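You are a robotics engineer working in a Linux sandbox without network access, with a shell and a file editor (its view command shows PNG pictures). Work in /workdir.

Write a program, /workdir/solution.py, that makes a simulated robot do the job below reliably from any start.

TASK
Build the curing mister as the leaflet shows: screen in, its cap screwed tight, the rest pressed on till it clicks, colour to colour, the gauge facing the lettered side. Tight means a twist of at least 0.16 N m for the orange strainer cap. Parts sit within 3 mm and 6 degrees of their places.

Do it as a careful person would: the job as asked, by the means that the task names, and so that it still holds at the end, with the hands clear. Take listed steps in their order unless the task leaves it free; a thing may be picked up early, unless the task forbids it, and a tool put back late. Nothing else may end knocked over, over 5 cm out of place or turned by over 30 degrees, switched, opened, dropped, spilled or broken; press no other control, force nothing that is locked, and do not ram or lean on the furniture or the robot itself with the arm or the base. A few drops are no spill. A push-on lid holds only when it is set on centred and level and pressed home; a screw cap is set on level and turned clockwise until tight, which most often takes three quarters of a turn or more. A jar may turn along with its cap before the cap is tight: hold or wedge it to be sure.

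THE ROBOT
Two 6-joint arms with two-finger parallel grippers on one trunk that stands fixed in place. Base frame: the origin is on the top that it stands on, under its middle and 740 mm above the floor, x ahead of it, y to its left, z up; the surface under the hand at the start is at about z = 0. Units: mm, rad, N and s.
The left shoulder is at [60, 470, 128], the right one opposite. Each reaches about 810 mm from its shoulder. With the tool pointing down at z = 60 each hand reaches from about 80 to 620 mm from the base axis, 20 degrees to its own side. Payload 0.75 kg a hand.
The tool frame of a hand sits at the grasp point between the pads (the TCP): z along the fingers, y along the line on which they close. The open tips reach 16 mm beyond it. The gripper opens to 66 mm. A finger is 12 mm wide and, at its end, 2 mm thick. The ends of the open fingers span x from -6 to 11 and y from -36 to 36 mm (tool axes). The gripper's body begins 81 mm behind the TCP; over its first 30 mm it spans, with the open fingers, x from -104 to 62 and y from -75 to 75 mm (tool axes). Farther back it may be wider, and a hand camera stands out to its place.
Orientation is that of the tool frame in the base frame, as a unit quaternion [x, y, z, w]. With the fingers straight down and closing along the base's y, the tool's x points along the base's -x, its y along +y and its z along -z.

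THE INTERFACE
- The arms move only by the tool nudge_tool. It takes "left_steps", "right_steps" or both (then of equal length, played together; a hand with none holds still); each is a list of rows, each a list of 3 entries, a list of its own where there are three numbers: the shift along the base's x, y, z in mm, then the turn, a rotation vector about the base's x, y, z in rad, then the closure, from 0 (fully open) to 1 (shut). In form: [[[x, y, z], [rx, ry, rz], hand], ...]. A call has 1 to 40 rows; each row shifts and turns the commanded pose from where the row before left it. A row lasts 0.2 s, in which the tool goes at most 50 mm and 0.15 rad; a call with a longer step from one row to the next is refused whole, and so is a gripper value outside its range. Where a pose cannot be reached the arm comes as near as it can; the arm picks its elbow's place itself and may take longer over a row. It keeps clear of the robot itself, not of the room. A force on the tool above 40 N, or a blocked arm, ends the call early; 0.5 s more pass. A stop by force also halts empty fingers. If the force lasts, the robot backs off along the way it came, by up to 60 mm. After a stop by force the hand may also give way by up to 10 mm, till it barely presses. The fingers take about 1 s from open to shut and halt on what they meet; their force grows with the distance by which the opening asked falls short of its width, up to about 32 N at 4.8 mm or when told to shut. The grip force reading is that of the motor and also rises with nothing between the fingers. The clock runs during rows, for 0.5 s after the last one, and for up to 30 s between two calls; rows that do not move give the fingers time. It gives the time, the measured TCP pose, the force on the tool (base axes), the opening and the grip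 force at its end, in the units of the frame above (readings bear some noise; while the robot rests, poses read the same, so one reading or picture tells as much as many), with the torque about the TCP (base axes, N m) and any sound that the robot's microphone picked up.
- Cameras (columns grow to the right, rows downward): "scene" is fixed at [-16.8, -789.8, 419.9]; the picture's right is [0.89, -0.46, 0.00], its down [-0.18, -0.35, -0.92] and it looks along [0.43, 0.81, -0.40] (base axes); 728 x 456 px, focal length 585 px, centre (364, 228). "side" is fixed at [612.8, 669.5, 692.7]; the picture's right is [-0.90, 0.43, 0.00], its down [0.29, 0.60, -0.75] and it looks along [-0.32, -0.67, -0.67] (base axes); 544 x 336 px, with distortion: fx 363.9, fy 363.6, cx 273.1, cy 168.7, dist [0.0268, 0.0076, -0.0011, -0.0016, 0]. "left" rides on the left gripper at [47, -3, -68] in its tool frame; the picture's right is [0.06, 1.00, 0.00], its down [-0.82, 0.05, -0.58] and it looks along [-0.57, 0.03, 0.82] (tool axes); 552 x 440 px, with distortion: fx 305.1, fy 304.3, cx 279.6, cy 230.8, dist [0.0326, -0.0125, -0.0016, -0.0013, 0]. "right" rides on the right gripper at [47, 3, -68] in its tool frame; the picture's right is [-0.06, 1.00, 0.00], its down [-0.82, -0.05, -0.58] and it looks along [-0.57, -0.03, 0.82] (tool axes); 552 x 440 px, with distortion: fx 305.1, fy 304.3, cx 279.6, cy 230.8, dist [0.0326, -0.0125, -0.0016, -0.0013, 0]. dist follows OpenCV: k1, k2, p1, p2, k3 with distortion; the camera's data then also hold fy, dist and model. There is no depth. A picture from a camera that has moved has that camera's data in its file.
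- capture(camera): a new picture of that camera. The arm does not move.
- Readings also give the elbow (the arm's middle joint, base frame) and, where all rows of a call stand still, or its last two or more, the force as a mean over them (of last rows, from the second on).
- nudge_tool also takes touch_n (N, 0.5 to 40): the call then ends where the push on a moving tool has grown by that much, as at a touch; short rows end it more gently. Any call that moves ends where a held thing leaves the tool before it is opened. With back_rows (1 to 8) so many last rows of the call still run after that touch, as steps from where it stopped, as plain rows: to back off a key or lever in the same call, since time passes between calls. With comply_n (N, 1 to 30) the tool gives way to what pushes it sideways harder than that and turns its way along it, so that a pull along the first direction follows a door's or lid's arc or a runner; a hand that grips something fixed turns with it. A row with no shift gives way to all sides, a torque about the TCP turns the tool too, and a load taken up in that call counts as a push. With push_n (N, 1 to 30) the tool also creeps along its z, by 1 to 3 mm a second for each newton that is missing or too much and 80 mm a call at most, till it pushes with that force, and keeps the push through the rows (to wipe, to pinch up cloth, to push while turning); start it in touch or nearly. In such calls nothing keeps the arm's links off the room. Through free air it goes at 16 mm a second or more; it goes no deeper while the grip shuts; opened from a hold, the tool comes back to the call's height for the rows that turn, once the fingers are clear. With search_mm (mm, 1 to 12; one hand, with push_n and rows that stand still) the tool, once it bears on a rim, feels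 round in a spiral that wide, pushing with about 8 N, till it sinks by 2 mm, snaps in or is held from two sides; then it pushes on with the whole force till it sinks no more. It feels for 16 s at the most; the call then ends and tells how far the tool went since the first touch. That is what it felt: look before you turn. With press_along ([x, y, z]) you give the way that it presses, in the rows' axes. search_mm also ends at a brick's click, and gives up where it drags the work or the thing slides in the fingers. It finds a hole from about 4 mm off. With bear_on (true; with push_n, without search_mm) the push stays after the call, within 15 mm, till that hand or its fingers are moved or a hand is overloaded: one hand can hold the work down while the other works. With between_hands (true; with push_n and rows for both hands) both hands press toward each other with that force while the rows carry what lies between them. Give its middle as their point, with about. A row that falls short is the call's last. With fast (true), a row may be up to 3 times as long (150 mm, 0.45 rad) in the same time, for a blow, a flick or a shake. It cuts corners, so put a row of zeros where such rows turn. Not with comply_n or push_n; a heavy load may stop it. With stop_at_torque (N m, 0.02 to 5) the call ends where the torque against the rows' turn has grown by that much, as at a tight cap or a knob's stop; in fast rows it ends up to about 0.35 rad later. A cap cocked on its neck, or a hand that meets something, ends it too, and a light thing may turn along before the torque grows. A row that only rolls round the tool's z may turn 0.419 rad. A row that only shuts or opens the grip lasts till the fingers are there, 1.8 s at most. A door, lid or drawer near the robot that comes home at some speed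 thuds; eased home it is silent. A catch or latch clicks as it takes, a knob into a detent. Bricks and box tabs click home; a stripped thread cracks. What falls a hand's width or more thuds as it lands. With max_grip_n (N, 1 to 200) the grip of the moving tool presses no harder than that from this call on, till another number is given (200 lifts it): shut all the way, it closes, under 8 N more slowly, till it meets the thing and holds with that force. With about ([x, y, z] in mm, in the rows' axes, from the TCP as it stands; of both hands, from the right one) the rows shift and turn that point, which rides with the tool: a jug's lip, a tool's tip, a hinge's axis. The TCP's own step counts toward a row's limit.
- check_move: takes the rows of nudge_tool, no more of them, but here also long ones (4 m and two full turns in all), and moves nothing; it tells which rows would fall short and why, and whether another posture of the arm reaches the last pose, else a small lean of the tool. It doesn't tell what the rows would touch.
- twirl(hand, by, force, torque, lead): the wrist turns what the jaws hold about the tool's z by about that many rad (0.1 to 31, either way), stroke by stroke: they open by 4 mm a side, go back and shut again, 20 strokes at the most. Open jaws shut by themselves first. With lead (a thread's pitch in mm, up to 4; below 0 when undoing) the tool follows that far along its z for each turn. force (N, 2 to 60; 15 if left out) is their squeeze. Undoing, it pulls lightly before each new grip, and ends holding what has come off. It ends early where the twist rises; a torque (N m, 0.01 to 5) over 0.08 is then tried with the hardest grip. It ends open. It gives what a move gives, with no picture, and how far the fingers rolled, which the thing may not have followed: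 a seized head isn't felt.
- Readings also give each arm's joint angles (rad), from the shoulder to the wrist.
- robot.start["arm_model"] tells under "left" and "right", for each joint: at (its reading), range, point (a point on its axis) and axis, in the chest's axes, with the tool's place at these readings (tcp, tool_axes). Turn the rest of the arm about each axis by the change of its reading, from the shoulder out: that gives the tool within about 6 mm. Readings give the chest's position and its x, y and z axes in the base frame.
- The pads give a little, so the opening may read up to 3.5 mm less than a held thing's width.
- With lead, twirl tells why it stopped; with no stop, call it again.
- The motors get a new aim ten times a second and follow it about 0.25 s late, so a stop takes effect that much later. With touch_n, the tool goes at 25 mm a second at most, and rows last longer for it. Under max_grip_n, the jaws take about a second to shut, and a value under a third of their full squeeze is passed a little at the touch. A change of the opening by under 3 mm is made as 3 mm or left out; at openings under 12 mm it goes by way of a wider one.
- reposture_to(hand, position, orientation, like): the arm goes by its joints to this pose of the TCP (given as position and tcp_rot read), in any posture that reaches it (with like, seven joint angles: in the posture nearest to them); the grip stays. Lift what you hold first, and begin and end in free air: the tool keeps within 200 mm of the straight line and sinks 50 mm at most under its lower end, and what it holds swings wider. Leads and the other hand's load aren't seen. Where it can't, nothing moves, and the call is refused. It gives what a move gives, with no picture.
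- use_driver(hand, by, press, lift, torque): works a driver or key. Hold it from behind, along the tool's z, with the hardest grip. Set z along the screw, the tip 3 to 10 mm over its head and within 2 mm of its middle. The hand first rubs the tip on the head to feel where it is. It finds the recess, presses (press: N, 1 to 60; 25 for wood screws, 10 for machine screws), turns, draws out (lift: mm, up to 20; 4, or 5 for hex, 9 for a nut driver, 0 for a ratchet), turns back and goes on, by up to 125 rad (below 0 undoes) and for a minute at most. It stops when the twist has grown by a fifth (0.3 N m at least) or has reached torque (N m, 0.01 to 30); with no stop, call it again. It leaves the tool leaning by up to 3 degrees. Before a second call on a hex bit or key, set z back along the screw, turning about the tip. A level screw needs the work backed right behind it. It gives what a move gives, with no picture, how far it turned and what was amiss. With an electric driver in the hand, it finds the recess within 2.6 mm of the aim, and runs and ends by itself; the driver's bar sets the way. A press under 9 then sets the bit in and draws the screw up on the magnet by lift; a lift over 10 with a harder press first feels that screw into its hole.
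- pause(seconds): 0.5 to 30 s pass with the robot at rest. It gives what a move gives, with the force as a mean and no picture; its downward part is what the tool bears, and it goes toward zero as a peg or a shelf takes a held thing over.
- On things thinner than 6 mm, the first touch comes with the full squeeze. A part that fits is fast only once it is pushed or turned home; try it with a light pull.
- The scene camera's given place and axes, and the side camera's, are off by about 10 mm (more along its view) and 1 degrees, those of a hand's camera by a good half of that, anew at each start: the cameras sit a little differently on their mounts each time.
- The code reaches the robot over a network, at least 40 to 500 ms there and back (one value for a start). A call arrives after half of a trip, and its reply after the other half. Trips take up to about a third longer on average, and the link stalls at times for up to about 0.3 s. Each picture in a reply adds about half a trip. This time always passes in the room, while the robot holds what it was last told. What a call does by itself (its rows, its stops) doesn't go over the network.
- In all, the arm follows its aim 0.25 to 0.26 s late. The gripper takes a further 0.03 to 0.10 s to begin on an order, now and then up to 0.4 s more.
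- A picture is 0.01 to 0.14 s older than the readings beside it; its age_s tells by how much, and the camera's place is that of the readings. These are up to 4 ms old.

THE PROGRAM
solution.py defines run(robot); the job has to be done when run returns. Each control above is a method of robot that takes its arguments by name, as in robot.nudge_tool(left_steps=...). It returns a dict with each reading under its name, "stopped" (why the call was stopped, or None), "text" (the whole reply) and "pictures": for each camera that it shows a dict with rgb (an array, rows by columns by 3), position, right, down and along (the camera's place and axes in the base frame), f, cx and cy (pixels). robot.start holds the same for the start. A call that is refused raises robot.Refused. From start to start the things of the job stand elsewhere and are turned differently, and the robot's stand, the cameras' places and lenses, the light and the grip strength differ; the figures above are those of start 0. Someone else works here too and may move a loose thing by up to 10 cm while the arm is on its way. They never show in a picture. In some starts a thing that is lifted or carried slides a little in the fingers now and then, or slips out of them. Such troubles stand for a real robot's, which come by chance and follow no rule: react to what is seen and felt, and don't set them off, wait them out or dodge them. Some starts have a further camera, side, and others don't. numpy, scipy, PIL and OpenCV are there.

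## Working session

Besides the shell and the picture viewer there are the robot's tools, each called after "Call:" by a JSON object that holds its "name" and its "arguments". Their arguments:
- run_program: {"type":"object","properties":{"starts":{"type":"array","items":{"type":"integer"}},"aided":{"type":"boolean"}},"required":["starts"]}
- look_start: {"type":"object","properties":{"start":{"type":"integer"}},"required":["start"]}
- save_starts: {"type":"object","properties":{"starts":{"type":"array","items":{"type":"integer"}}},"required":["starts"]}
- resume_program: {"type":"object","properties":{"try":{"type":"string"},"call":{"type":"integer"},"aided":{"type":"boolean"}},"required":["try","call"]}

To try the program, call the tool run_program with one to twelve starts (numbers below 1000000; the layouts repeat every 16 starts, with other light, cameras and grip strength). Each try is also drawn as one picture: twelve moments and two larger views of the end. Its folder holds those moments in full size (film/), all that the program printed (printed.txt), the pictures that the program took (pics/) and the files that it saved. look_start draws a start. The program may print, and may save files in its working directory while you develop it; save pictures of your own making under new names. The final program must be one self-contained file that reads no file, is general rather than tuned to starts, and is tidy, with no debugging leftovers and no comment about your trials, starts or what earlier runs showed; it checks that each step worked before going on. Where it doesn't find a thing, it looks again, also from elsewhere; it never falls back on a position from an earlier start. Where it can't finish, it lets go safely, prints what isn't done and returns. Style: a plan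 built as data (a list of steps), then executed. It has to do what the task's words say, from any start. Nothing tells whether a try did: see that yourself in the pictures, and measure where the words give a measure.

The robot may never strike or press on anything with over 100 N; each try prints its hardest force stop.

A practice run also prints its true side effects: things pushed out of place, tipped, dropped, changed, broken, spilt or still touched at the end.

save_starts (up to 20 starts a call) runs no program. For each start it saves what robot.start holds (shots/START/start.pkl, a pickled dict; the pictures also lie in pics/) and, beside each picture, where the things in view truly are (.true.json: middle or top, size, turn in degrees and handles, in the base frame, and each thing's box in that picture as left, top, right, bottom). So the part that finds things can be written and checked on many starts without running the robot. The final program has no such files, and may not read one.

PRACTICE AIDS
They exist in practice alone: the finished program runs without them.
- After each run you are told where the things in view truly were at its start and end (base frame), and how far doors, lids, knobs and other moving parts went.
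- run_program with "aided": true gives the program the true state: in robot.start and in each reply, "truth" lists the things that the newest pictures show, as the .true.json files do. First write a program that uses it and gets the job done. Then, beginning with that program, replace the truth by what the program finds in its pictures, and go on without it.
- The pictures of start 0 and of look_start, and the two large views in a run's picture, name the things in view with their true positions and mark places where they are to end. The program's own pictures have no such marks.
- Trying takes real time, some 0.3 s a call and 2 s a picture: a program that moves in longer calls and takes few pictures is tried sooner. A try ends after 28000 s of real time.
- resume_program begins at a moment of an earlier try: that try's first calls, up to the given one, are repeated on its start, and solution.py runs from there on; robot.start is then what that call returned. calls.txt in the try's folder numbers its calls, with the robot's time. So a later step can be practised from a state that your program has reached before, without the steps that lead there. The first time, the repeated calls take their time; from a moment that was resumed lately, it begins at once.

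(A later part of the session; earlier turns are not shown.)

Call:
{"name": "run_program", "arguments": {"starts": [80,81,82,83,84,85,86,87,88,89,90,91], "aided": true}}

```text
start 80: the program did not end by itself; ended at 123 s after 78 calls; force stops 0; side effects: none; picture: runs/028_start80/film.png
truly, at the start (base frame, mm): mister block middle [371.0, 174.0, 36.0], turned -179.0 degrees; strainer screen middle [162.0, 213.0, 21.0], turned 159.0 degrees; red riser middle [355.0, -176.0, 22.0], turned -179.0 degrees; red nozzle middle [480.0, -338.0, 22.0], turned 60.0 degrees; red tap knob middle [195.0, -386.0, 14.0], turned 1.0 degrees; yellow riser middle [413.0, -315.0, 64.0], turned -90.0 degrees; yellow nozzle middle [325.0, -397.0, 10.0], turned -112.0 degrees; yellow tap knob middle [292.0, -187.0, 26.0], turned 20.0 degrees; green riser middle [413.0, -245.0, 76.0], turned -90.0 degrees; green nozzle middle [454.0, -282.0, 22.0], turned -172.0 degrees; green tap knob middle [269.0, -347.0, 26.0], turned -13.0 degrees; pressure gauge middle [387.0, 284.0, 22.0], turned -53.0 degrees; blue hose tail middle [509.0, 308.0, 22.0], turned 107.0 degrees; black drain cap middle [161.0, 304.0, 10.0], turned 162.0 degrees; orange strainer cap middle [259.0, 392.0, 33.0], turned 71.0 degrees; mister ware board middle [353.0, 50.0, 12.0], turned -90.0 degrees
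truly, at the end (base frame, mm): mister block middle [371.0, 174.0, 36.0], turned -179.0 degrees; strainer screen middle [162.0, 213.0, 21.0], turned 159.0 degrees; red riser middle [355.0, -176.0, 22.0], turned -179.0 degrees; red nozzle middle [480.0, -338.0, 22.0], turned 60.0 degrees; red tap knob middle [195.0, -386.0, 14.0], turned 1.0 degrees; yellow riser middle [413.0, -315.0, 64.0], turned -90.0 degrees; yellow nozzle middle [325.0, -397.0, 10.0], turned -112.0 degrees; yellow tap knob middle [292.0, -187.0, 26.0], turned 20.0 degrees; green riser middle [413.0, -245.0, 76.0], turned -90.0 degrees; green nozzle middle [454.0, -282.0, 22.0], turned -172.0 degrees; green tap knob middle [269.0, -347.0, 26.0], turned -13.0 degrees; pressure gauge middle [387.0, 284.0, 22.0], turned -53.0 degrees; blue hose tail middle [509.0, 308.0, 22.0], turned 107.0 degrees; black drain cap middle [161.0, 304.0, 10.0], turned 162.0 degrees; orange strainer cap middle [259.0, 392.0, 33.0], turned 71.0 degrees; mister ware board middle [353.0, 50.0, 12.0], turned -90.0 degrees

start 81: the program ran to its end; ended at 1517 s after 846 calls; force stops 1, the hardest at 40 N; side effects: none; picture: runs/028_start81/film.png
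truly, at the start (base frame, mm): mister block middle [356.0, 97.0, 36.0], turned -70.0 degrees; strainer screen middle [337.0, 467.0, 33.0], turned 178.0 degrees; red riser middle [493.0, -343.0, 22.0], turned 110.0 degrees; red nozzle middle [455.0, -349.0, 22.0], turned -59.0 degrees; red tap knob middle [285.0, -330.0, 26.0], turned -173.0 degrees; yellow riser middle [413.0, -315.0, 64.0], turned -90.0 degrees; yellow nozzle middle [498.0, -244.0, 22.0], turned -124.0 degrees; yellow tap knob middle [159.0, -207.0, 14.0], turned -153.0 degrees; green riser middle [413.0, -245.0, 76.0], turned -90.0 degrees; green nozzle middle [450.0, -190.0, 22.0], turned -145.0 degrees; green tap knob middle [311.0, -388.0, 14.0], turned -170.0 degrees; pressure gauge middle [483.0, 290.0, 22.0], turned -30.0 degrees; blue hose tail middle [497.0, 350.0, 22.0], turned 132.0 degrees; black drain cap middle [237.0, 326.0, 22.0], turned 109.0 degrees; orange strainer cap middle [137.0, 337.0, 21.0], turned -86.0 degrees; mister ware board middle [353.0, 50.0, 12.0], turned -90.0 degrees
truly, at the end (base frame, mm): mister block middle [345.0, 89.0, 36.0], turned -73.0 degrees; strainer screen middle [333.0, 206.0, 58.0], turned -22.0 degrees; red riser middle [379.0, 84.0, 79.0], turned -179.0 degrees; red nozzle middle [378.0, 84.0, 123.0], turned -142.0 degrees; red tap knob middle [320.0, 66.0, 54.0], turned 34.0 degrees; yellow riser middle [394.0, 33.0, 92.0], turned 129.0 degrees; yellow nozzle middle [394.0, 33.0, 147.0], turned -174.0 degrees; yellow tap knob middle [336.0, 15.0, 54.0], turned 10.0 degrees; green riser middle [410.0, -17.0, 104.0], turned -28.0 degrees; green nozzle middle [410.0, -17.0, 172.0], turned -133.0 degrees; green tap knob middle [352.0,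 -36.0, 54.0], turned -13.0 degrees; pressure gauge middle [361.0, 141.0, 70.0], turned -75.0 degrees; blue hose tail middle [301.0, 128.0, 63.0], turned -149.0 degrees; black drain cap middle [276.0, 191.0, 50.0], turned -121.0 degrees; orange strainer cap middle [334.0, 206.0, 66.0], turned -74.0 degrees; yellow cloth middle [119.0, 672.0, 21.0], its own corners [[70.0, 698.0, 1.0], [133.0, 585.0, 3.0], [111.0, 724.0, 53.0], [172.0, 772.0, 1.0]], 18% lying open

start 82: the program ran to its end; ended at 1779 s after 902 calls; force stops 0; side effects: none; picture: runs/028_start82/film.png
truly, at the start (base frame, mm): mister block middle [371.0, 68.0, 36.0], turned -179.0 degrees; strainer screen middle [326.0, 397.0, 33.0], turned -166.0 degrees; red riser middle [472.0, -229.0, 22.0], turned 123.0 degrees; red nozzle middle [495.0, -305.0, 22.0], turned 0.0 degrees; red tap knob middle [252.0, -413.0, 14.0], turned -100.0 degrees; yellow riser middle [413.0, -315.0, 64.0], turned -90.0 degrees; yellow nozzle middle [395.0, -180.0, 22.0], turned -87.0 degrees; yellow tap knob middle [174.0, -223.0, 14.0], turned -34.0 degrees; green riser middle [413.0, -245.0, 76.0], turned -90.0 degrees; green nozzle middle [378.0, -364.0, 22.0], turned -104.0 degrees; green tap knob middle [275.0, -282.0, 26.0], turned 25.0 degrees; pressure gauge middle [436.0, 377.0, 22.0], turned 60.0 degrees; blue hose tail middle [498.0, 372.0, 22.0], turned -72.0 degrees; black drain cap middle [267.0, 312.0, 22.0], turned -117.0 degrees; orange strainer cap middle [192.0, 323.0, 33.0], turned 110.0 degrees; mister ware board middle [353.0, 50.0, 12.0], turned -90.0 degrees
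truly, at the end (base frame, mm): mister block middle [364.0, 67.0, 36.0], turned -176.0 degrees; strainer screen middle [481.0, 51.0, 58.0], turned -51.0 degrees; red riser middle [352.0, 36.0, 79.0], turned -58.0 degrees; red nozzle middle [352.0, 36.0, 122.0], turned -56.0 degrees; red tap knob middle [347.0, 96.0, 54.0], turned -152.0 degrees; yellow riser middle [299.0, 32.0, 92.0], turned -145.0 degrees; yellow nozzle middle [299.0, 32.0, 148.0], turned -29.0 degrees; yellow tap knob middle [294.0, 92.0, 54.0], turned -93.0 degrees; green riser middle [246.0, 28.0, 104.0], turned 159.0 degrees; green nozzle middle [246.0, 27.0, 173.0], turned -97.0 degrees; green tap knob middle [241.0, 88.0, 54.0], turned -131.0 degrees; pressure gauge middle [411.0, 40.0, 70.0], turned -175.0 degrees; blue hose tail middle [412.0, 101.0, 63.0], turned 167.0 degrees; black drain cap middle [479.0, 111.0, 50.0], turned 89.0 degrees; orange strainer cap middle [481.0, 51.0, 66.0], turned -128.0 degrees; yellow cloth middle [119.0, 672.0, 21.0], its own corners [[70.0, 698.0, 1.0], [133.0, 585.0, 3.0], [111.0, 724.0, 53.0], [172.0, 772.0, 1.0]], 18% lying open

start 83: the program ran to its end; ended at 1678 s after 893 calls; force stops 0; side effects: none; picture: runs/028_start83/film.png
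truly, at the start (base frame, mm): mister block middle [323.0, 78.0, 36.0], turned -172.0 degrees; strainer screen middle [314.0, 375.0, 33.0], turned 136.0 degrees; red riser middle [338.0, -380.0, 16.0], turned -59.0 degrees; red nozzle middle [485.0, -301.0, 21.0], turned 94.0 degrees; red tap knob middle [213.0, -281.0, 26.0], turned -30.0 degrees; yellow riser middle [413.0, -315.0, 64.0], turned -90.0 degrees; yellow nozzle middle [500.0, -185.0, 22.0], turned 116.0 degrees; yellow tap knob middle [99.0, -68.0, 14.0], turned -130.0 degrees; green riser middle [413.0, -245.0, 76.0], turned -90.0 degrees; green nozzle middle [457.0, -233.0, 22.0], turned 118.0 degrees; green tap knob middle [309.0, -310.0, 26.0], turned -32.0 degrees; pressure gauge middle [401.0, 400.0, 22.0], turned -120.0 degrees; blue hose tail middle [406.0, 349.0, 22.0], turned -130.0 degrees; black drain cap middle [171.0, 288.0, 10.0], turned 96.0 degrees; orange strainer cap middle [194.0, 341.0, 33.0], turned -133.0 degrees; mister ware board middle [353.0, 50.0, 12.0], turned -90.0 degrees
truly, at the end (base frame, mm): mister block middle [315.0, 84.0, 36.0], turned -168.0 degrees; strainer screen middle [433.0, 84.0, 58.0], turned -1.0 degrees; red riser middle [306.0, 52.0, 79.0], turned -104.0 degrees; red nozzle middle [306.0, 52.0, 122.0], turned 87.0 degrees; red tap knob middle [294.0, 111.0, 54.0], turned -49.0 degrees; yellow riser middle [254.0, 41.0, 92.0], turned 109.0 degrees; yellow nozzle middle [254.0, 41.0, 147.0], turned -18.0 degrees; yellow tap knob middle [242.0, 101.0, 54.0], turned 58.0 degrees; green riser middle [203.0, 30.0, 104.0], turned 53.0 degrees; green nozzle middle [202.0, 30.0, 173.0], turned -17.0 degrees; green tap knob middle [190.0, 90.0, 54.0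], turned 73.0 degrees; pressure gauge middle [365.0, 64.0, 70.0], turned -169.0 degrees; blue hose tail middle [358.0, 125.0, 63.0], turned 115.0 degrees; black drain cap middle [423.0, 143.0, 50.0], turned -126.0 degrees; orange strainer cap middle [433.0, 84.0, 66.0], turned 6.0 degrees; yellow cloth middle [119.0, 672.0, 21.0], its own corners [[70.0, 698.0, 1.0], [133.0, 585.0, 3.0], [111.0, 724.0, 53.0], [172.0, 772.0, 1.0]], 18% lying open

start 84: the program did not end by itself; ended at 115 s after 78 calls; force stops 0; side effects: none; picture: runs/028_start84/film.png
truly, at the start (base frame, mm): mister block middle [376.0, 28.0, 36.0], turned 89.0 degrees; strainer screen middle [155.0, 221.0, 11.0], turned -88.0 degrees; red riser middle [380.0, -358.0, 22.0], turned -84.0 degrees; red nozzle middle [552.0, -239.0, 10.0], turned 71.0 degrees; red tap knob middle [249.0, -260.0, 26.0], turned -150.0 degrees; yellow riser middle [413.0, -315.0, 64.0], turned -90.0 degrees; yellow nozzle middle [469.0, -447.0, 10.0], turned -95.0 degrees; yellow tap knob middle [244.0, -118.0, 26.0], turned -162.0 degrees; green riser middle [413.0, -245.0, 76.0], turned -90.0 degrees; green nozzle middle [360.0, -210.0, 21.0], turned -115.0 degrees; green tap knob middle [314.0, -291.0, 26.0], turned -58.0 degrees; pressure gauge middle [442.0, 363.0, 22.0], turned 124.0 degrees; blue hose tail middle [363.0, 321.0, 22.0], turned -138.0 degrees; black drain cap middle [233.0, 263.0, 22.0], turned -2.0 degrees; orange strainer cap middle [245.0, 421.0, 33.0], turned 82.0 degrees; mister ware board middle [353.0, 50.0, 12.0], turned -90.0 degrees
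truly, at the end (base frame, mm): mister block middle [376.0, 28.0, 36.0], turned 89.0 degrees; strainer screen middle [155.0, 221.0, 11.0], turned -88.0 degrees; red riser middle [380.0, -358.0, 22.0], turned -84.0 degrees; red nozzle middle [552.0, -239.0, 10.0], turned 71.0 degrees; red tap knob middle [249.0, -260.0, 26.0], turned -150.0 degrees; yellow riser middle [413.0, -315.0, 64.0], turned -90.0 degrees; yellow nozzle middle [469.0, -447.0, 10.0], turned -95.0 degrees; yellow tap knob middle [244.0, -118.0, 26.0], turned -162.0 degrees; green riser middle [413.0, -245.0, 76.0], turned -90.0 degrees; green nozzle middle [360.0, -210.0, 21.0], turned -115.0 degrees; green tap knob middle [314.0, -291.0, 26.0], turned -58.0 degrees; pressure gauge middle [442.0, 363.0, 22.0], turned 124.0 degrees; blue hose tail middle [363.0, 321.0, 22.0], turned -138.0 degrees; black drain cap middle [233.0, 263.0, 22.0], turned -2.0 degrees; orange strainer cap middle [245.0, 421.0, 33.0], turned 82.0 degrees; mister ware board middle [353.0, 50.0, 12.0], turned -90.0 degrees

start 85: the program ran to its end; ended at 1426 s after 851 calls; force stops 0; side effects: none; picture: runs/028_start85/film.png
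truly, at the start (base frame, mm): mister block middle [375.0, 56.0, 36.0], turned 50.0 degrees; strainer screen middle [371.0, 439.0, 33.0], turned 159.0 degrees; red riser middle [469.0, -291.0, 22.0], turned -141.0 degrees; red nozzle middle [461.0, -232.0, 22.0], turned 4.0 degrees; red tap knob middle [203.0, -302.0, 26.0], turned -82.0 degrees; yellow riser middle [413.0, -325.0, 64.0], turned -90.0 degrees; yellow nozzle middle [378.0, -218.0, 22.0], turned -115.0 degrees; yellow tap knob middle [282.0, -131.0, 26.0], turned 119.0 degrees; green riser middle [413.0, -255.0, 76.0], turned -90.0 degrees; green nozzle middle [389.0, -375.0, 22.0], turned -147.0 degrees; green tap knob middle [284.0, -296.0, 26.0], turned 52.0 degrees; pressure gauge middle [472.0, 301.0, 22.0], turned 156.0 degrees; blue hose tail middle [380.0, 288.0, 22.0], turned -111.0 degrees; black drain cap middle [242.0, 421.0, 22.0], turned -103.0 degrees; orange strainer cap middle [156.0, 282.0, 21.0], turned -86.0 degrees; mister ware board middle [355.0, 40.0, 12.0], turned -90.0 degrees
truly, at the end (base frame, mm): mister block middle [370.0, 58.0, 36.0], turned 47.0 degrees; strainer screen middle [274.0, -9.0, 58.0], turned -46.0 degrees; red riser middle [358.0, 90.0, 79.0], turned -57.0 degrees; red nozzle middle [358.0, 90.0, 122.0], turned -162.0 degrees; red tap knob middle [402.0, 48.0, 54.0], turned 57.0 degrees; yellow riser middle [394.0, 129.0, 92.0], turned 36.0 degrees; yellow nozzle middle [394.0, 128.0, 147.0], turned 21.0 degrees; yellow tap knob middle [439.0, 87.0, 54.0], turned 41.0 degrees; green riser middle [430.0, 167.0, 104.0], turned 26.0 degrees; green nozzle middle [430.0, 167.0, 172.0], turned 140.0 degrees; green tap knob middle [475.0, 126.0, 54.0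], turned -5.0 degrees; pressure gauge middle [317.0, 46.0, 70.0], turned 49.0 degrees; blue hose tail middle [358.0, 1.0, 63.0], turned -140.0 degrees; black drain cap middle [315.0, -52.0, 50.0], turned 16.0 degrees; orange strainer cap middle [273.0, -9.0, 66.0], turned -17.0 degrees; yellow cloth middle [119.0, 672.0, 21.0], its own corners [[70.0, 698.0, 1.0], [133.0, 585.0, 3.0], [111.0, 724.0, 53.0], [172.0, 772.0, 1.0]], 18% lying open

start 86: the program ran to its end; ended at 1723 s after 957 calls; force stops 0; side effects: none; picture: runs/028_start86/film.png
truly, at the start (base frame, mm): mister block middle [323.0, 22.0, 36.0], turned -163.0 degrees; strainer screen middle [200.0, 199.0, 33.0], turned -23.0 degrees; red riser middle [531.0, -179.0, 16.0], turned 120.0 degrees; red nozzle middle [375.0, -215.0, 21.0], turned 156.0 degrees; red tap knob middle [169.0, -265.0, 14.0], turned 86.0 degrees; yellow riser middle [413.0, -315.0, 64.0], turned -90.0 degrees; yellow nozzle middle [427.0, -354.0, 21.0], turned -169.0 degrees; yellow tap knob middle [206.0, -150.0, 26.0], turned -4.0 degrees; green riser middle [413.0, -245.0, 76.0], turned -90.0 degrees; green nozzle middle [313.0, -118.0, 21.0], turned 155.0 degrees; green tap knob middle [302.0, -252.0, 26.0], turned -26.0 degrees; pressure gauge middle [447.0, 274.0, 22.0], turned -176.0 degrees; blue hose tail middle [436.0, 347.0, 22.0], turned 31.0 degrees; black drain cap middle [162.0, 284.0, 10.0], turned 119.0 degrees; orange strainer cap middle [309.0, 427.0, 33.0], turned -111.0 degrees; mister ware board middle [353.0, 50.0, 12.0], turned -90.0 degrees
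truly, at the end (base frame, mm): mister block middle [318.0, 26.0, 36.0], turned -160.0 degrees; strainer screen middle [434.0, 43.0, 58.0], turned -137.0 degrees; red riser middle [314.0, -8.0, 79.0], turned -10.0 degrees; red nozzle middle [314.0, -8.0, 122.0], turned -44.0 degrees; red tap knob middle [293.0, 49.0, 54.0], turned 170.0 degrees; yellow riser middle [264.0, -26.0, 92.0], turned 156.0 degrees; yellow nozzle middle [264.0, -26.0, 147.0], turned -106.0 degrees; yellow tap knob middle [243.0, 31.0, 54.0], turned 151.0 degrees; green riser middle [215.0, -45.0, 104.0], turned -71.0 degrees; green nozzle middle [215.0, -45.0, 173.0], turned 141.0 degrees; green tap knob middle [194.0, 13.0, 54.0], turned -96.0 degrees; pressure gauge middle [370.0, 13.0, 70.0], turned 21.0 degrees; blue hose tail middle [354.0, 72.0, 63.0], turned 68.0 degrees; black drain cap middle [416.0, 100.0, 50.0], turned 23.0 degrees; orange strainer cap middle [434.0, 43.0, 66.0], turned 73.0 degrees; yellow cloth middle [119.0, 672.0, 21.0], its own corners [[70.0, 698.0, 1.0], [133.0, 585.0, 3.0], [111.0, 724.0, 53.0], [172.0, 772.0, 1.0]], 18% lying open

start 87: the program ran to its end; ended at 1764 s after 882 calls; force stops 1, the hardest at 40 N; side effects: none; picture: runs/028_start87/film.png
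truly, at the start (base frame, mm): mister block middle [341.0, 100.0, 36.0], turned -16.0 degrees; strainer screen middle [245.0, 225.0, 33.0], turned 36.0 degrees; red riser middle [346.0, -317.0, 22.0], turned 149.0 degrees; red nozzle middle [333.0, -229.0, 22.0], turned 146.0 degrees; red tap knob middle [216.0, -244.0, 26.0], turned 158.0 degrees; yellow riser middle [416.0, -313.0, 64.0], turned -90.0 degrees; yellow nozzle middle [495.0, -191.0, 22.0], turned 169.0 degrees; yellow tap knob middle [252.0, -80.0, 26.0], turned 10.0 degrees; green riser middle [415.0, -243.0, 76.0], turned -90.0 degrees; green nozzle middle [489.0, -313.0, 22.0], turned -138.0 degrees; green tap knob middle [292.0, -365.0, 26.0], turned -107.0 degrees; pressure gauge middle [500.0, 297.0, 22.0], turned -109.0 degrees; blue hose tail middle [514.0, 376.0, 22.0], turned -105.0 degrees; black drain cap middle [282.0, 308.0, 22.0], turned -40.0 degrees; orange strainer cap middle [289.0, 418.0, 33.0], turned 76.0 degrees; mister ware board middle [355.0, 52.0, 12.0], turned -90.0 degrees
truly, at the end (base frame, mm): mister block middle [337.0, 88.0, 36.0], turned -23.0 degrees; strainer screen middle [241.0, 154.0, 58.0], turned -51.0 degrees; red riser middle [363.0, 109.0, 79.0], turned -152.0 degrees; red nozzle middle [362.0, 109.0, 123.0], turned -157.0 degrees; red tap knob middle [339.0, 53.0, 54.0], turned -97.0 degrees; yellow riser middle [411.0, 89.0, 92.0], turned 67.0 degrees; yellow nozzle middle [411.0, 89.0, 147.0], turned 122.0 degrees; yellow tap knob middle [388.0, 33.0, 54.0], turned 96.0 degrees; green riser middle [460.0, 68.0, 104.0], turned 53.0 degrees; green nozzle middle [460.0, 68.0, 172.0], turned -151.0 degrees; green tap knob middle [437.0, 12.0,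 54.0], turned 70.0 degrees; pressure gauge middle [307.0, 133.0, 70.0], turned -23.0 degrees; blue hose tail middle [279.0, 78.0, 63.0], turned -126.0 degrees; black drain cap middle [214.0, 100.0, 50.0], turned -142.0 degrees; orange strainer cap middle [240.0, 154.0, 66.0], turned -57.0 degrees; yellow cloth middle [119.0, 672.0, 21.0], its own corners [[70.0, 698.0, 1.0], [133.0, 585.0, 3.0], [111.0, 724.0, 53.0], [172.0, 772.0, 1.0]], 18% lying open

start 88: the program ran to its end; ended at 1594 s after 832 calls; force stops 0; side effects: none; picture: runs/028_start88/film.png
truly, at the start (base frame, mm): mister block middle [335.0, 80.0, 36.0], turned -58.0 degrees; strainer screen middle [356.0, 438.0, 33.0], turned -2.0 degrees; red riser middle [480.0, -202.0, 22.0], turned -101.0 degrees; red nozzle middle [515.0, -187.0, 21.0], turned -171.0 degrees; red tap knob middle [269.0, -361.0, 26.0], turned 120.0 degrees; yellow riser middle [413.0, -315.0, 64.0], turned -90.0 degrees; yellow nozzle middle [370.0, -282.0, 22.0], turned 162.0 degrees; yellow tap knob middle [166.0, -111.0, 14.0], turned -166.0 degrees; green riser middle [413.0, -245.0, 76.0], turned -90.0 degrees; green nozzle middle [405.0, -198.0, 21.0], turned -150.0 degrees; green tap knob middle [248.0, -294.0, 26.0], turned 127.0 degrees; pressure gauge middle [397.0, 311.0, 22.0], turned -97.0 degrees; blue hose tail middle [524.0, 301.0, 18.0], turned -32.0 degrees; black drain cap middle [237.0, 316.0, 22.0], turned -6.0 degrees; orange strainer cap middle [216.0, 372.0, 33.0], turned -148.0 degrees; mister ware board middle [353.0, 50.0, 12.0], turned -90.0 degrees
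truly, at the end (base frame, mm): mister block middle [329.0, 69.0, 36.0], turned -62.0 degrees; strainer screen middle [296.0, 183.0, 58.0], turned -110.0 degrees; red riser middle [363.0, 70.0, 79.0], turned -165.0 degrees; red nozzle middle [362.0, 70.0, 123.0], turned -137.0 degrees; red tap knob middle [309.0, 41.0, 54.0], turned -132.0 degrees; yellow riser middle [388.0, 23.0, 92.0], turned 136.0 degrees; yellow nozzle middle [387.0, 23.0, 148.0], turned -160.0 degrees; yellow tap knob middle [334.0, -5.0, 54.0], turned -16.0 degrees; green riser middle [413.0, -23.0, 104.0], turned 59.0 degrees; green nozzle middle [412.0, -24.0, 173.0], turned -142.0 degrees; green tap knob middle [359.0, -52.0, 54.0], turned -59.0 degrees; pressure gauge middle [334.0, 123.0, 70.0], turned -62.0 degrees; blue hose tail middle [278.0, 99.0, 63.0], turned -112.0 degrees; black drain cap middle [242.0, 156.0, 50.0], turned -113.0 degrees; orange strainer cap middle [296.0, 182.0, 66.0], turned 53.0 degrees; yellow cloth middle [119.0, 672.0, 21.0], its own corners [[70.0, 698.0, 1.0], [133.0, 585.0, 3.0], [111.0, 724.0, 53.0], [172.0, 772.0, 1.0]], 18% lying open

start 89: the program ran to its end; ended at 1761 s after 928 calls; force stops 0; side effects: none; picture: runs/028_start89/film.png
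truly, at the start (base frame, mm): mister block middle [401.0, 55.0, 36.0], turned 79.0 degrees; strainer screen middle [268.0, 204.0, 33.0], turned -103.0 degrees; red riser middle [398.0, -355.0, 20.0], turned -36.0 degrees; red nozzle middle [472.0, -360.0, 22.0], turned 18.0 degrees; red tap knob middle [163.0, -250.0, 14.0], turned -101.0 degrees; yellow riser middle [413.0, -315.0, 64.0], turned -90.0 degrees; yellow nozzle middle [428.0, -413.0, 9.0], turned 41.0 degrees; yellow tap knob middle [166.0, -178.0, 14.0], turned 103.0 degrees; green riser middle [413.0, -245.0, 76.0], turned -90.0 degrees; green nozzle middle [338.0, -196.0, 22.0], turned 147.0 degrees; green tap knob middle [291.0, -250.0, 26.0], turned -36.0 degrees; pressure gauge middle [483.0, 292.0, 22.0], turned 161.0 degrees; blue hose tail middle [414.0, 397.0, 22.0], turned 3.0 degrees; black drain cap middle [289.0, 312.0, 22.0], turned 8.0 degrees; orange strainer cap middle [142.0, 283.0, 21.0], turned -96.0 degrees; mister ware board middle [353.0, 50.0, 12.0], turned -90.0 degrees
truly, at the end (base frame, mm): mister block middle [387.0, 37.0, 36.0], turned 79.0 degrees; red riser middle [360.0, 57.0, 79.0], turned -140.0 degrees; red nozzle middle [360.0, 57.0, 122.0], turned -122.0 degrees; red tap knob middle [420.0, 46.0, 54.0], turned 154.0 degrees; yellow riser middle [370.0, 109.0, 92.0], turned 110.0 degrees; yellow nozzle middle [370.0, 109.0, 147.0], turned 24.0 degrees; yellow tap knob middle [430.0, 98.0, 54.0], turned 41.0 degrees; green riser middle [380.0, 161.0, 104.0], turned -165.0 degrees; green nozzle middle [381.0, 161.0, 172.0], turned 54.0 degrees; green tap knob middle [440.0, 150.0, 54.0], turned 178.0 degrees; pressure gauge middle [349.0, -2.0, 70.0],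 turned 79.0 degrees; blue hose tail middle [408.0, -18.0, 63.0], turned -2.0 degrees; black drain cap middle [400.0, -86.0, 50.0], turned 155.0 degrees; orange strainer cap middle [341.0, -72.0, 66.0], turned 32.0 degrees; yellow cloth middle [119.0, 672.0, 21.0], its own corners [[70.0, 698.0, 1.0], [133.0, 585.0, 3.0], [111.0, 724.0, 53.0], [172.0, 772.0, 1.0]], 18% lying open; teal t-shirt middle [127.0, -716.0, 46.0], its own corners (two of the hem, then the upper outer ends) [[225.0, -759.0, 2.0], [193.0, -740.0, 2.0], [224.0, -676.0, 31.0], [223.0, -690.0, 4.0]], the middle of its top edge [68.0, -695.0, 79.0], 12% lying open

start 90: the program ran to its end; ended at 1749 s after 846 calls; force stops 0; side effects: none; picture: runs/028_start90/film.png
truly, at the start (base frame, mm): mister block middle [432.0, 14.0, 36.0], turned -83.0 degrees; strainer screen middle [252.0, 222.0, 33.0], turned 162.0 degrees; red riser middle [397.0, -380.0, 17.0], turned -153.0 degrees; red nozzle middle [480.0, -261.0, 21.0], turned -88.0 degrees; red tap knob middle [240.0, -265.0, 26.0], turned -35.0 degrees; yellow riser middle [413.0, -315.0, 64.0], turned -90.0 degrees; yellow nozzle middle [354.0, -363.0, 21.0], turned -55.0 degrees; yellow tap knob middle [165.0, -120.0, 14.0], turned 87.0 degrees; green riser middle [413.0, -245.0, 76.0], turned -90.0 degrees; green nozzle middle [477.0, -319.0, 21.0], turned -155.0 degrees; green tap knob middle [159.0, -230.0, 14.0], turned -117.0 degrees; pressure gauge middle [374.0, 345.0, 22.0], turned -5.0 degrees; blue hose tail middle [497.0, 296.0, 22.0], turned -37.0 degrees; black drain cap middle [190.0, 300.0, 22.0], turned 65.0 degrees; orange strainer cap middle [269.0, 291.0, 33.0], turned 30.0 degrees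; mister ware board middle [353.0, 50.0, 12.0], turned -90.0 degrees
truly, at the end (base frame, mm): mister block middle [418.0, 11.0, 36.0], turned -84.0 degrees; strainer screen middle [430.0, 127.0, 58.0], turned -13.0 degrees; red riser middle [449.0, -1.0, 79.0], turned 145.0 degrees; red nozzle middle [449.0, -1.0, 122.0], turned -74.0 degrees; red tap knob middle [388.0, -7.0, 54.0], turned 166.0 degrees; yellow riser middle [454.0, -54.0, 92.0], turned 108.0 degrees; yellow nozzle middle [454.0, -54.0, 148.0], turned -96.0 degrees; yellow tap knob middle [393.0, -60.0, 54.0], turned -139.0 degrees; green riser middle [459.0, -107.0, 104.0], turned -4.0 degrees; green nozzle middle [459.0, -107.0, 173.0], turned -126.0 degrees; green tap knob middle [398.0, -112.0, 54.0], turned 89.0 degrees; pressure gauge middle [443.0, 59.0, 70.0], turned -85.0 degrees; blue hose tail middle [382.0, 58.0, 63.0], turned -151.0 degrees; black drain cap middle [370.0, 125.0, 50.0], turned -74.0 degrees; orange strainer cap middle [430.0, 128.0, 66.0], turned 164.0 degrees; yellow cloth middle [119.0, 672.0, 21.0], its own corners [[70.0, 698.0, 1.0], [133.0, 585.0, 3.0], [111.0, 724.0, 53.0], [172.0, 772.0, 1.0]], 18% lying open

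start 91: the program ran to its end; ended at 1871 s after 998 calls; force stops 0; side effects: none; picture: runs/028_start91/film.png
truly, at the start (base frame, mm): mister block middle [324.0, 3.0, 36.0], turned 178.0 degrees; strainer screen middle [158.0, 197.0, 11.0], turned 90.0 degrees; red riser middle [499.0, -365.0, 20.0], turned -59.0 degrees; red nozzle middle [396.0, -402.0, 9.0], turned -120.0 degrees; red tap knob middle [323.0, -455.0, 14.0], turned -156.0 degrees; yellow riser middle [413.0, -315.0, 64.0], turned -90.0 degrees; yellow nozzle middle [476.0, -319.0, 21.0], turned -109.0 degrees; yellow tap knob middle [219.0, -192.0, 26.0], turned 176.0 degrees; green riser middle [413.0, -245.0, 76.0], turned -90.0 degrees; green nozzle middle [432.0, -181.0, 22.0], turned 173.0 degrees; green tap knob middle [163.0, -264.0, 14.0], turned -152.0 degrees; pressure gauge middle [509.0, 381.0, 22.0], turned -121.0 degrees; blue hose tail middle [465.0, 317.0, 22.0], turned 175.0 degrees; black drain cap middle [169.0, 345.0, 9.0], turned 78.0 degrees; orange strainer cap middle [285.0, 328.0, 33.0], turned -64.0 degrees; mister ware board middle [353.0, 50.0, 12.0], turned -90.0 degrees
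truly, at the end (base frame, mm): mister block middle [324.0, 6.0, 36.0], turned 178.0 degrees; strainer screen middle [439.0, -21.0, 58.0], turned -126.0 degrees; red riser middle [308.0, -23.0, 79.0], turned -22.0 degrees; red nozzle middle [308.0, -23.0, 122.0], turned 159.0 degrees; red tap knob middle [310.0, 38.0, 54.0], turned 128.0 degrees; yellow riser middle [255.0, -22.0, 92.0], turned -176.0 degrees; yellow nozzle middle [255.0, -22.0, 147.0], turned -101.0 degrees; yellow tap knob middle [257.0, 39.0, 54.0], turned 85.0 degrees; green riser middle [202.0, -20.0, 104.0], turned 136.0 degrees; green nozzle middle [202.0, -20.0, 172.0], turned -92.0 degrees; green tap knob middle [204.0, 40.0, 54.0], turned 24.0 degrees; pressure gauge middle [368.0, -25.0, 70.0], turned 180.0 degrees; blue hose tail middle [375.0, 36.0, 63.0], turned 52.0 degrees; black drain cap middle [443.0, 39.0, 50.0], turned 137.0 degrees; orange strainer cap middle [438.0, -21.0, 66.0], turned -18.0 degrees; yellow cloth middle [119.0, 672.0, 21.0], its own corners [[70.0, 698.0, 1.0], [133.0, 585.0, 3.0], [111.0, 724.0, 53.0], [172.0, 772.0, 1.0]], 18% lying open
```

```bash
cd /workdir; for s in 80 84; do echo == $s; ls runs/028_start$s; cat runs/028_start$s/printed.txt | tail -20; tail -5 runs/028_start$s/log.txt | cut -c1-300; tail -3 runs/028_start$s/calls.txt | cut -c1-200; done; free -m; dmesg 2>/dev/null | tail
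```

```text
== 80
calls.txt
film
film.png
log.txt
pics
printed.txt
rec.pkl
solution.py
  46    66    3   find_block 
  51    81    4    take_in> #15 True sup 0.91 n 714 moved [ 0.1 -7.9 -5.3  0.3]
  54    86    4    take_in> #16 True sup 0.91 n 911 moved [ 0.7 -2.  -4.1  0.2]
  57    93    4    take_in> #17 True sup 0.94 n 850 moved [0.9 0.1 0.3 0.2]
  60    99    4    take_in> #18 True sup 0.92 n 843 moved [ 0.7  0.3 -0.5  0. ]
76 120.8 s reposture_to
77 123.2 s nudge_tool
78 123.2 s capture
== 84
calls.txt
film
film.png
log.txt
pics
printed.txt
rec.pkl
solution.py
  46    62    3   find_block 
  51    75    4    take_in> #15 True sup 0.90 n 850 moved [ 1.9  8.1 13.5 -2.5]
  54    80    4    take_in> #16 True sup 0.95 n 860 moved [-4.8  4.1 -0.   0.7]
  57    85    4    take_in> #17 True sup 0.94 n 851 moved [ 0.7  0.1 -1.   0.4]
  60    92    4    take_in> #18 True sup 0.94 n 749 moved [ 0.1 -0.8  0.5  0. ]
76 111.2 s reposture_to
77 115.0 s nudge_tool
78 115.2 s capture
               total        used        free      shared  buff/cache   available
Mem:            3984         336        3425          13         461        3648
Swap:              0           0           0
```

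```bash
cd /workdir && sed -n '/press_on gauge/,/DONE gauge/p' runs/028_start86/log.txt | cut -c1-220; grep -n "SETBACK\|VALUEERROR\|REFUSED\|!! stopped [^N]\|!! short\|make_room\|loosen_all\|NO ROUTE\|thud" runs/028*/log.txt | cut -c10-170
```

```text
 671  1194   90  press_on gauge
 671  1194   90   inspect gauge
 679  1212   91    locate> #118 gauge 0.74 err [-4.8  2.  -0.5] tilt 91/91
 679  1212   93   route> left lean 64 r 10 cost 8.6 spot (array([244., 146.,  12.]), array([0., 0., 1.]))
 679  1212   93   pick gauge
 683  1222   94    judge #119 0.64 moved [-0.2  0.   1.   0.1 -0.2 -0.2] err [-4.9  2.   0.5] tilt 91/91
 684  1223   94    settle> True [-0.3  1.1 -0.7]
 685  1225   94    settle> True [-0.3  0.3  0.4]
 688  1228   94    find_in_hand> #120 sup 0.79 n 107 change [-1.2  0.1  0.6  0.7  0.2  0.5] y 0.1 w 20.1 err [-4.6  1.9 -0.2] tilt 91/91
 688  1228   94   set_down [243.81 145.66  12.  ]
 691  1236   94    find_in_hand> #121 sup 0.82 n 105 change [-0.5 -0.2  0.7  0.1  0.2 -0.6] y -0.0 w 20.1 err [-4.4  0.5 -0.1] tilt 1/0
 693  1239   94    settle> True [-0.1  0.1 -0.3]
 694  1241   94    let_go F [0.4, 13.0, 11.7] T [-0.09, 0.19, -0.23] w 20.1
 699  1246   94    judge #122 0.89 moved [-0.3 -0.1  0.6 -0.3 -0.1  0.9] err [-4.1  0.7  0.6] tilt 0/0
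 699  1246   94   route> left lean 12 r 9 cost 1.5 spot None
 699  1246   94   pick gauge
 703  1258   96    judge #123 0.67 moved [-0.6  0.6 -0.1  0.2  0.1 -0.5] err [-4.6  1.2  0.5] tilt 0/0
 704  1260   96    settle> True [ 0.5 -1.1  0.7]
 705  1261   96    settle> True [-0.5  0.3  0.5]
 707  1265   96    !! stopped stopped in row 8 (left hand): the held thing left the tool; the commanded pose is now the measured one heard None
 708  1265   96    SETBACK in pick it slipped out of the fingers
 708  1265   96  recover 
 710  1267   96  press_on gauge
 710  1267   96   search_near gauge
 717  1276   97    locate> #126 gauge 0.81 err [-5.5  1.8 -0.2] tilt 0/0
 717  1276   97   inspect gauge
 723  1286   97    locate> #128 gauge 0.56 err [-5.8  1.9  0.1] tilt 1/0
 723  1286   97   route> left lean 12 r 9 cost 1.5 spot None
 723  1286   97   pick gauge
 727  1296   98    judge #129 0.55 moved [-0.  -0.5  0.3  0.   0.4  0.2] err [-5.7  1.4  0.4] tilt 0/0
 728  1298   98    settle> True [-0.2  0.   0.3]
 729  1300   98    settle> True [0.3 0.2 1.1]
 732  1303   98    find_in_hand> #130 sup 0.56 n 152 change [ 0.6  0.6 -0.  -0.6  0.  -0.6] y 0.9 w 19.2 err [-5.4  1.3  0.9] tilt 0/0
 732  1303   98   lower_onto 
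 735  1308   98    find_in_hand> #131 sup 0.61 n 148 change [ 0.3 -0.1 -0.4  0.1  0.  -0.1] y 0.7 w 19.2 err [-5.2  2.1  0.8] tilt 0/0
 735  1308   99    take_in> #131 True sup 0.92 n 210 moved [-0.2  0.1 -0.  -0.1]
 737  1310   99    find_in_hand> #132 sup 0.63 n 142 change [-0.1  0.1  0.3 -0.1  0.1  0.1] y 0.9 w 19.2 err [-5.7  2.1  0.6] tilt 0/0
 737  1310   99    take_in> #132 True sup 0.95 n 203 moved [-0.1  0.   0.1 -0. ]
 743  1317   99    settle> False [-0.3  0.4 -1.4]
 744  1322   99    wiggle_to> over [ 0.5 -1.4  1.7] entry 10.5 F [2.5, -3.2, 6.0] T [-0.29, -0.09, -0.01] w 18.9
 744  1322   99   press_home lean 12 q2 0.93
 745  1324   99    push over [ 0.5 -1.2  1.5] tilt [-0.1 -0.  -0. ] F [8.0, -14.7, 16.3] T [0.4, 0.23, 0.1] w 18.9
 746  1324   99    push over [ 0.7 -1.2  1.3] tilt [-0.2 -0.1  0.2] F [6.6, -10.0, 17.1] T [0.07, -0.19, 0.01] w 18.9
 747  1326   99    push over [ 0.7 -1.2  1.3] tilt [-0.2 -0.1  0.2] F [3.2, -4.7, 19.3] T [0.08, -0.11, 0.01] w 18.9
 748  1326   99    !! stopped None heard snap
 748  1326   99    push over [ 0.8 -1.1  0.2] tilt [-0.3  0.1  0.3] F [4.2, -4.3, 18.7] T [0.14, -0.24, 0.13] w 19.2
 748  1326   99   let_go F [4.2, -4.3, 18.7] T [0.14, -0.24, 0.13] w 19.2
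 753  1332   99     take_in> #133 True sup 0.96 n 299 moved [-0.3 -0.   0.1 -0. ]
 753  1332   99    fit_on_seat> #133 [-0.4  1.1 -0.   0.9  0.5  0.8]
 753  1332   99   sits_right> True err [-4.9  1.7 -0.1] tilt 0/0 TRUE off [-1. -1.  0.] tilt 0 yaw -179 blk [319.0, 25.0] -160.0
 753  1332   99  press_on> DONE gauge
start81/log.txt:205: 444   796   66   SETBACK in press_on it does not click
start81/log.txt:323: 603  1103   86    !! stopped stopped in row 2 (right hand): the force on the tool passed its limit at 40 N (the readings are from after the 
start83/log.txt:272: 542   985   76    SETBACK in pick it is not where it was
start86/log.txt:238: 492   851   76   SETBACK in press_on it is not seen on its seat
start86/log.txt:394: 707  1265   96    !! stopped stopped in row 8 (left hand): the held thing left the tool; the commanded pose is now the measured one heard No
start86/log.txt:395: 708  1265   96    SETBACK in pick it slipped out of the fingers
start87/log.txt:189: 444   877   64     !! stopped stopped in row 2 (right hand): the force on the tool passed its limit at 40 N (the readings are from after the
start87/log.txt:195: 449   883   64   SETBACK in press_on it does not click
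start89/log.txt:506: 880  1668   98     loosen_all 
start91/log.txt:377: 727  1347   83    SETBACK in pick it is not where it was
```

```bash
cd /workdir/dev && cat t_show.py t_one.py; sed -n 1,80p t_path.py; python3 t_show.py 028_start86:122,123,125,126,127,128,129,130,131 2>&1 | tail -5
```

```text
from t_path import *
# usage: t_show.py run:n,n run:n ... ; overlays held part with the grasp recorded at the NEXT record (after the fit)
ims=[]
for a in sys.argv[1:]:
    run,ns=a.split(':'); run=glob.glob('/workdir/runs/'+run.replace('_','_start'))[0].split('/')[-1]; R=records(run)
    for n in map(int,ns.split(',')):
        r=R[n]; v=view_of(r); room=room_of(r); sc=[]
        if r['held']: sc=[(room.parts[r['held']].shape,r['tool']@r['grasp'])]
        im=overlay(v,sc,1) if sc else v.rgb[...,::-1].clip(0,255).astype(np.uint8)
        ims.append(label(cv2.resize(im,None,fx=.62,fy=.62,interpolation=cv2.INTER_AREA),'%s #%d'%(run[-2:],n)))
sheet(ims,4)
from t_inspect import *
run,name,n=sys.argv[1],sys.argv[2],int(sys.argv[3]); R=records(run); room=room_of(R[n]); p=room.parts[name]; V=[view_of(R[n-1]),view_of(R[n])]
t=R[n]['truth'].get(name); print(t, 'old',p.middle(),tilt_of(p.pose)/DEG,'board',room.board[:3,3],heading(room.board[:,0])/DEG,'beyond',room.beyond_board(p.middle()))
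old=p.pose; c=p.middle(); p.pose=None
masked=[without(v,[(room.assembly,room.block)]+[(q.shape,q.pose) for q in room.loose()],4) for v in V]
G=[old]+search_part(room,p,V,masked,lambda x:norm(x-c)<60,int(sys.argv[4]) if len(sys.argv)>4 else 1); res=[]
for g in G:
    m,P=judge(room,p,g,V,masked); res.append((m,P)); print('guess',p.middle(g)-t['centre'],round(tilt_of(g)/DEG),'->%.2f'%m,p.middle(P)-t['centre'],round(tilt_of(P)/DEG),'gap',room.gap(p,P).round(1))
P=max(res,key=lambda r:r[0])[1]
ims=[crop(v,c,60,3,[(p.shape,P),(BOARD,room.board)]) for v in V]
for v in V:
    u=v.pixels(apply(inv(v.camera),c)).astype(int); e=cv2.copyMakeBorder(evid(v,(p.colours*3)[:3]),60,60,60,60,0); ims.append(cv2.resize(e[u[1]:u[1]+120,u[0]:u[0]+120],None,fx=3,fy=3))
sheet(ims,4,'/workdir/view/%s.png'%(sys.argv[5] if len(sys.argv)>5 else 'm'))
import sys,re; sys.path.insert(0,'/workdir/dev')
from rec import *
def allrec(run):
    with open(f'/workdir/runs/{run}/rec.pkl','rb') as f:
        while 1:
            try: yield pickle.load(f)
            except EOFError: break
class FakeArm(Arm):
    def __init__(s,hand,cal): s.failed_postures=[]; s.hand,s.side,s.calibration,s.held,s.grasp,s.radius,s.w=hand,SIDES[hand],cal,None,None,None,66.; s.q=Watcher.rest_joints(s)
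    joints=property(lambda s:s.q); width=property(lambda s:s.w); reading=property(lambda s:forward(s.side,s.q))
def state_at(run,call):
    last=None; q={}; mount={}; after=None
    for r in allrec(run):
        if r['call']>call:
            if 'n' in r: after=r; break
            continue
        if 'n' in r: last=r; mount[r['hand']]=r['mount']
        else: q[r['move']]=r['q']
    room=room_of(last); arms=[FakeArm(h,room.calibration) for h in SIDES]
    if abs(room.board[1,3]-50)>20: room.board=shift(room.board[0,3],50,12)
    for a in arms:
        a.q=q[a.hand]; a.mount=mount[a.hand]
        if last['hand']==a.hand:
            a.w=last['width']
            if last['held']: a.held,a.grasp,a.radius=room.parts[last['held']],last['grasp'],min((g.radius for g in room.parts[last['held']].holds),key=lambda r:abs(2*r-a.w))
    return room,arms,Planner(room,arms),last
def who(pl,a,q,width,loaded):
    room=pl.room; sp=np.vstack(gripper_spheres(width)+((shape_spheres(a.held.shape,a.grasp),) if loaded else ())); e,w,_=links(a.side,q)
    c=np.vstack([apply(a.tool_at(q),sp[:,:3]),np.linspace(e[:3,3],w[:3,3],6)[2:]]); r=np.r_[sp[:,3],[42]*4]; S=np.array(room.floors()+room.things())
    d=distances(S,c)-r[:,None]; i,j=np.unravel_index(d.argmin(),d.shape); M=np.eye(4); M[:3]=S[j,:12].reshape(3,4)
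    return '%.0f sph %s at %s vs #%d %s %s'%(d.min(),sp[i].round() if i<len(sp) else 'arm',c[i].round(),j,inv(M)[:3,3].round(),S[j,12:].round())
if __name__=='__main__':
  for run in sorted(r.split('/')[-1] for a in sys.argv[1:] for r in glob.glob('/workdir/runs/'+a+'*')):
    L=open(f'/workdir/runs/{run}/log.txt').read().split('\n'); part=None
    for l in L:
        m=re.search(r'(?:press_on|drop_in|screw_on) (.*)',l)
        if m and 'SETBACK' not in l: part=m.group(1)
        m=re.search(r'set_down \[(.*)\]',l)
        if m: spot=np.array(m.group(1).split(),float)
        m=re.search(r'SETBACK in (\w+) no clear way',l)
        if not m: continue
        room,arms,pl,last=state_at(run,int(l.split()[0])); p=room.parts[part]; a=arms[last['hand']=='right']; how=m.group(1)
        try:
            if how=='lower_onto':
                spin=inv(room.seat(p))@pl.best_spin(a,a.radius,room.seat(p),p.entry+LIFT); goal=a.joints_for(room.seat(p)@shift(z=p.entry+LIFT)@spin@inv(a.grasp))
            elif how=='pick':
                leg=pl.route(p); a=leg.arm; a.w=opening(leg.radius); goal=a.joints_for(p.pose@leg.grip@shift(z=-BACK_OFF))
            elif how=='set_down': goal=a.joints_for(shift(z=LIFT)@pl.best_spin(a,a.radius,shift(*spot),LIFT)@inv(a.grasp))
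            else: goal=pl.viewpoint(a,p.middle(),140,55)
        except Setback as e: print(run,how,part,e); continue
        t=time.time()
        try: n=len(pl.path(a,goal,a.w))
        except Setback: n='FAIL'
        print(run,how,part,a.hand,n,'%.1fs'%(time.time()-t),a.q,goal); ld=a.held is not None
        print('   from',who(pl,a,a.q,a.w,ld)); print('   to  ',who(pl,a,goal,a.w,ld))
Traceback (most recent call last):
  File "/workdir/dev/t_show.py", line 5, in <module>
    run,ns=a.split(':'); run=glob.glob('/workdir/runs/'+run.replace('_','_start'))[0].split('/')[-1]; R=records(run)
                             ~~~~~~~~~~~~~~~~~~~~~~~~~~~~~~~~~~~~~~~~~~~~~~~~~~~~~^^^
IndexError: list index out of range
```

```bash
cd /workdir/dev && cat rec.py; python3 t_show.py 028_86:122,123,124,125,126,127,128,129,130,131,132,133 2>&1 | tail -5
```

```text
from off import *
def records(run):
    out={}
    with open(f'/workdir/runs/{run}/rec.pkl','rb') as f:
        while 1:
            try: r=pickle.load(f)
            except EOFError: break
            if 'n' in r: r['run']=run; out[r['n']]=r
    return out
def view_of(r):
    fs=sorted((f for f in glob.glob(f"/workdir/runs/{r['run']}/pics/*.*g") if '/000_' not in f),key=lambda f:int(f.split('/')[-1].split('_')[0]))[r['n']-1:]; assert r['hand'] in fs[0]
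    v=View(dict(r['pic'],rgb=cv2.imread(fs[0])[...,::-1].copy())); v.camera,v.tool,v.reading,v.hand,v.n=r['camera'],r['tool'],r['reading'],r['hand'],r['n']
    v.blockers=finger_scene(inv(r['mount']),r['width']); v.mount=r['mount']; return v
def room_of(r):
    cal=Calibration(); cal.state=r['state'].copy(); cal.block_guess=r['guess']; room=Room(cal); room.board=r['board']
    for n in r['fitted']: room.set_fitted(room.parts[n],True)
    for n,p in r['poses'].items(): room.parts[n].pose=p
    if r['held']: room.parts[r['held']].held=True
    return room
def replace(views,room):
    for v in views: v.tool=room.calibration.true_tool(v.hand,v.reading); v.camera=v.tool@v.mount
def crop(v,point,half=60,scale=2,scene=()):
    im=overlay(v,list(scene),scale) if scene else cv2.resize(v.rgb[...,::-1].clip(0,255).astype(np.uint8),None,fx=scale,fy=scale,interpolation=cv2.INTER_CUBIC)
    u=(v.pixels(apply(inv(v.camera),np.array(point,float)))*scale).astype(int); h=int(half*scale)
    im=cv2.copyMakeBorder(im,3*h,3*h,3*h,3*h,cv2.BORDER_CONSTANT); u=np.clip(u,-h,np.array(im.shape[1::-1])-5*h)+3*h
    return label(im[u[1]-h:u[1]+h,u[0]-h:u[0]+h],'#%d'%v.n)
def evid(v,mats):
    return (np.dstack([EVIDENCE[v.cells,MATERIALS.index(m)] for m in mats][::-1])*127+128).astype(np.uint8)
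```

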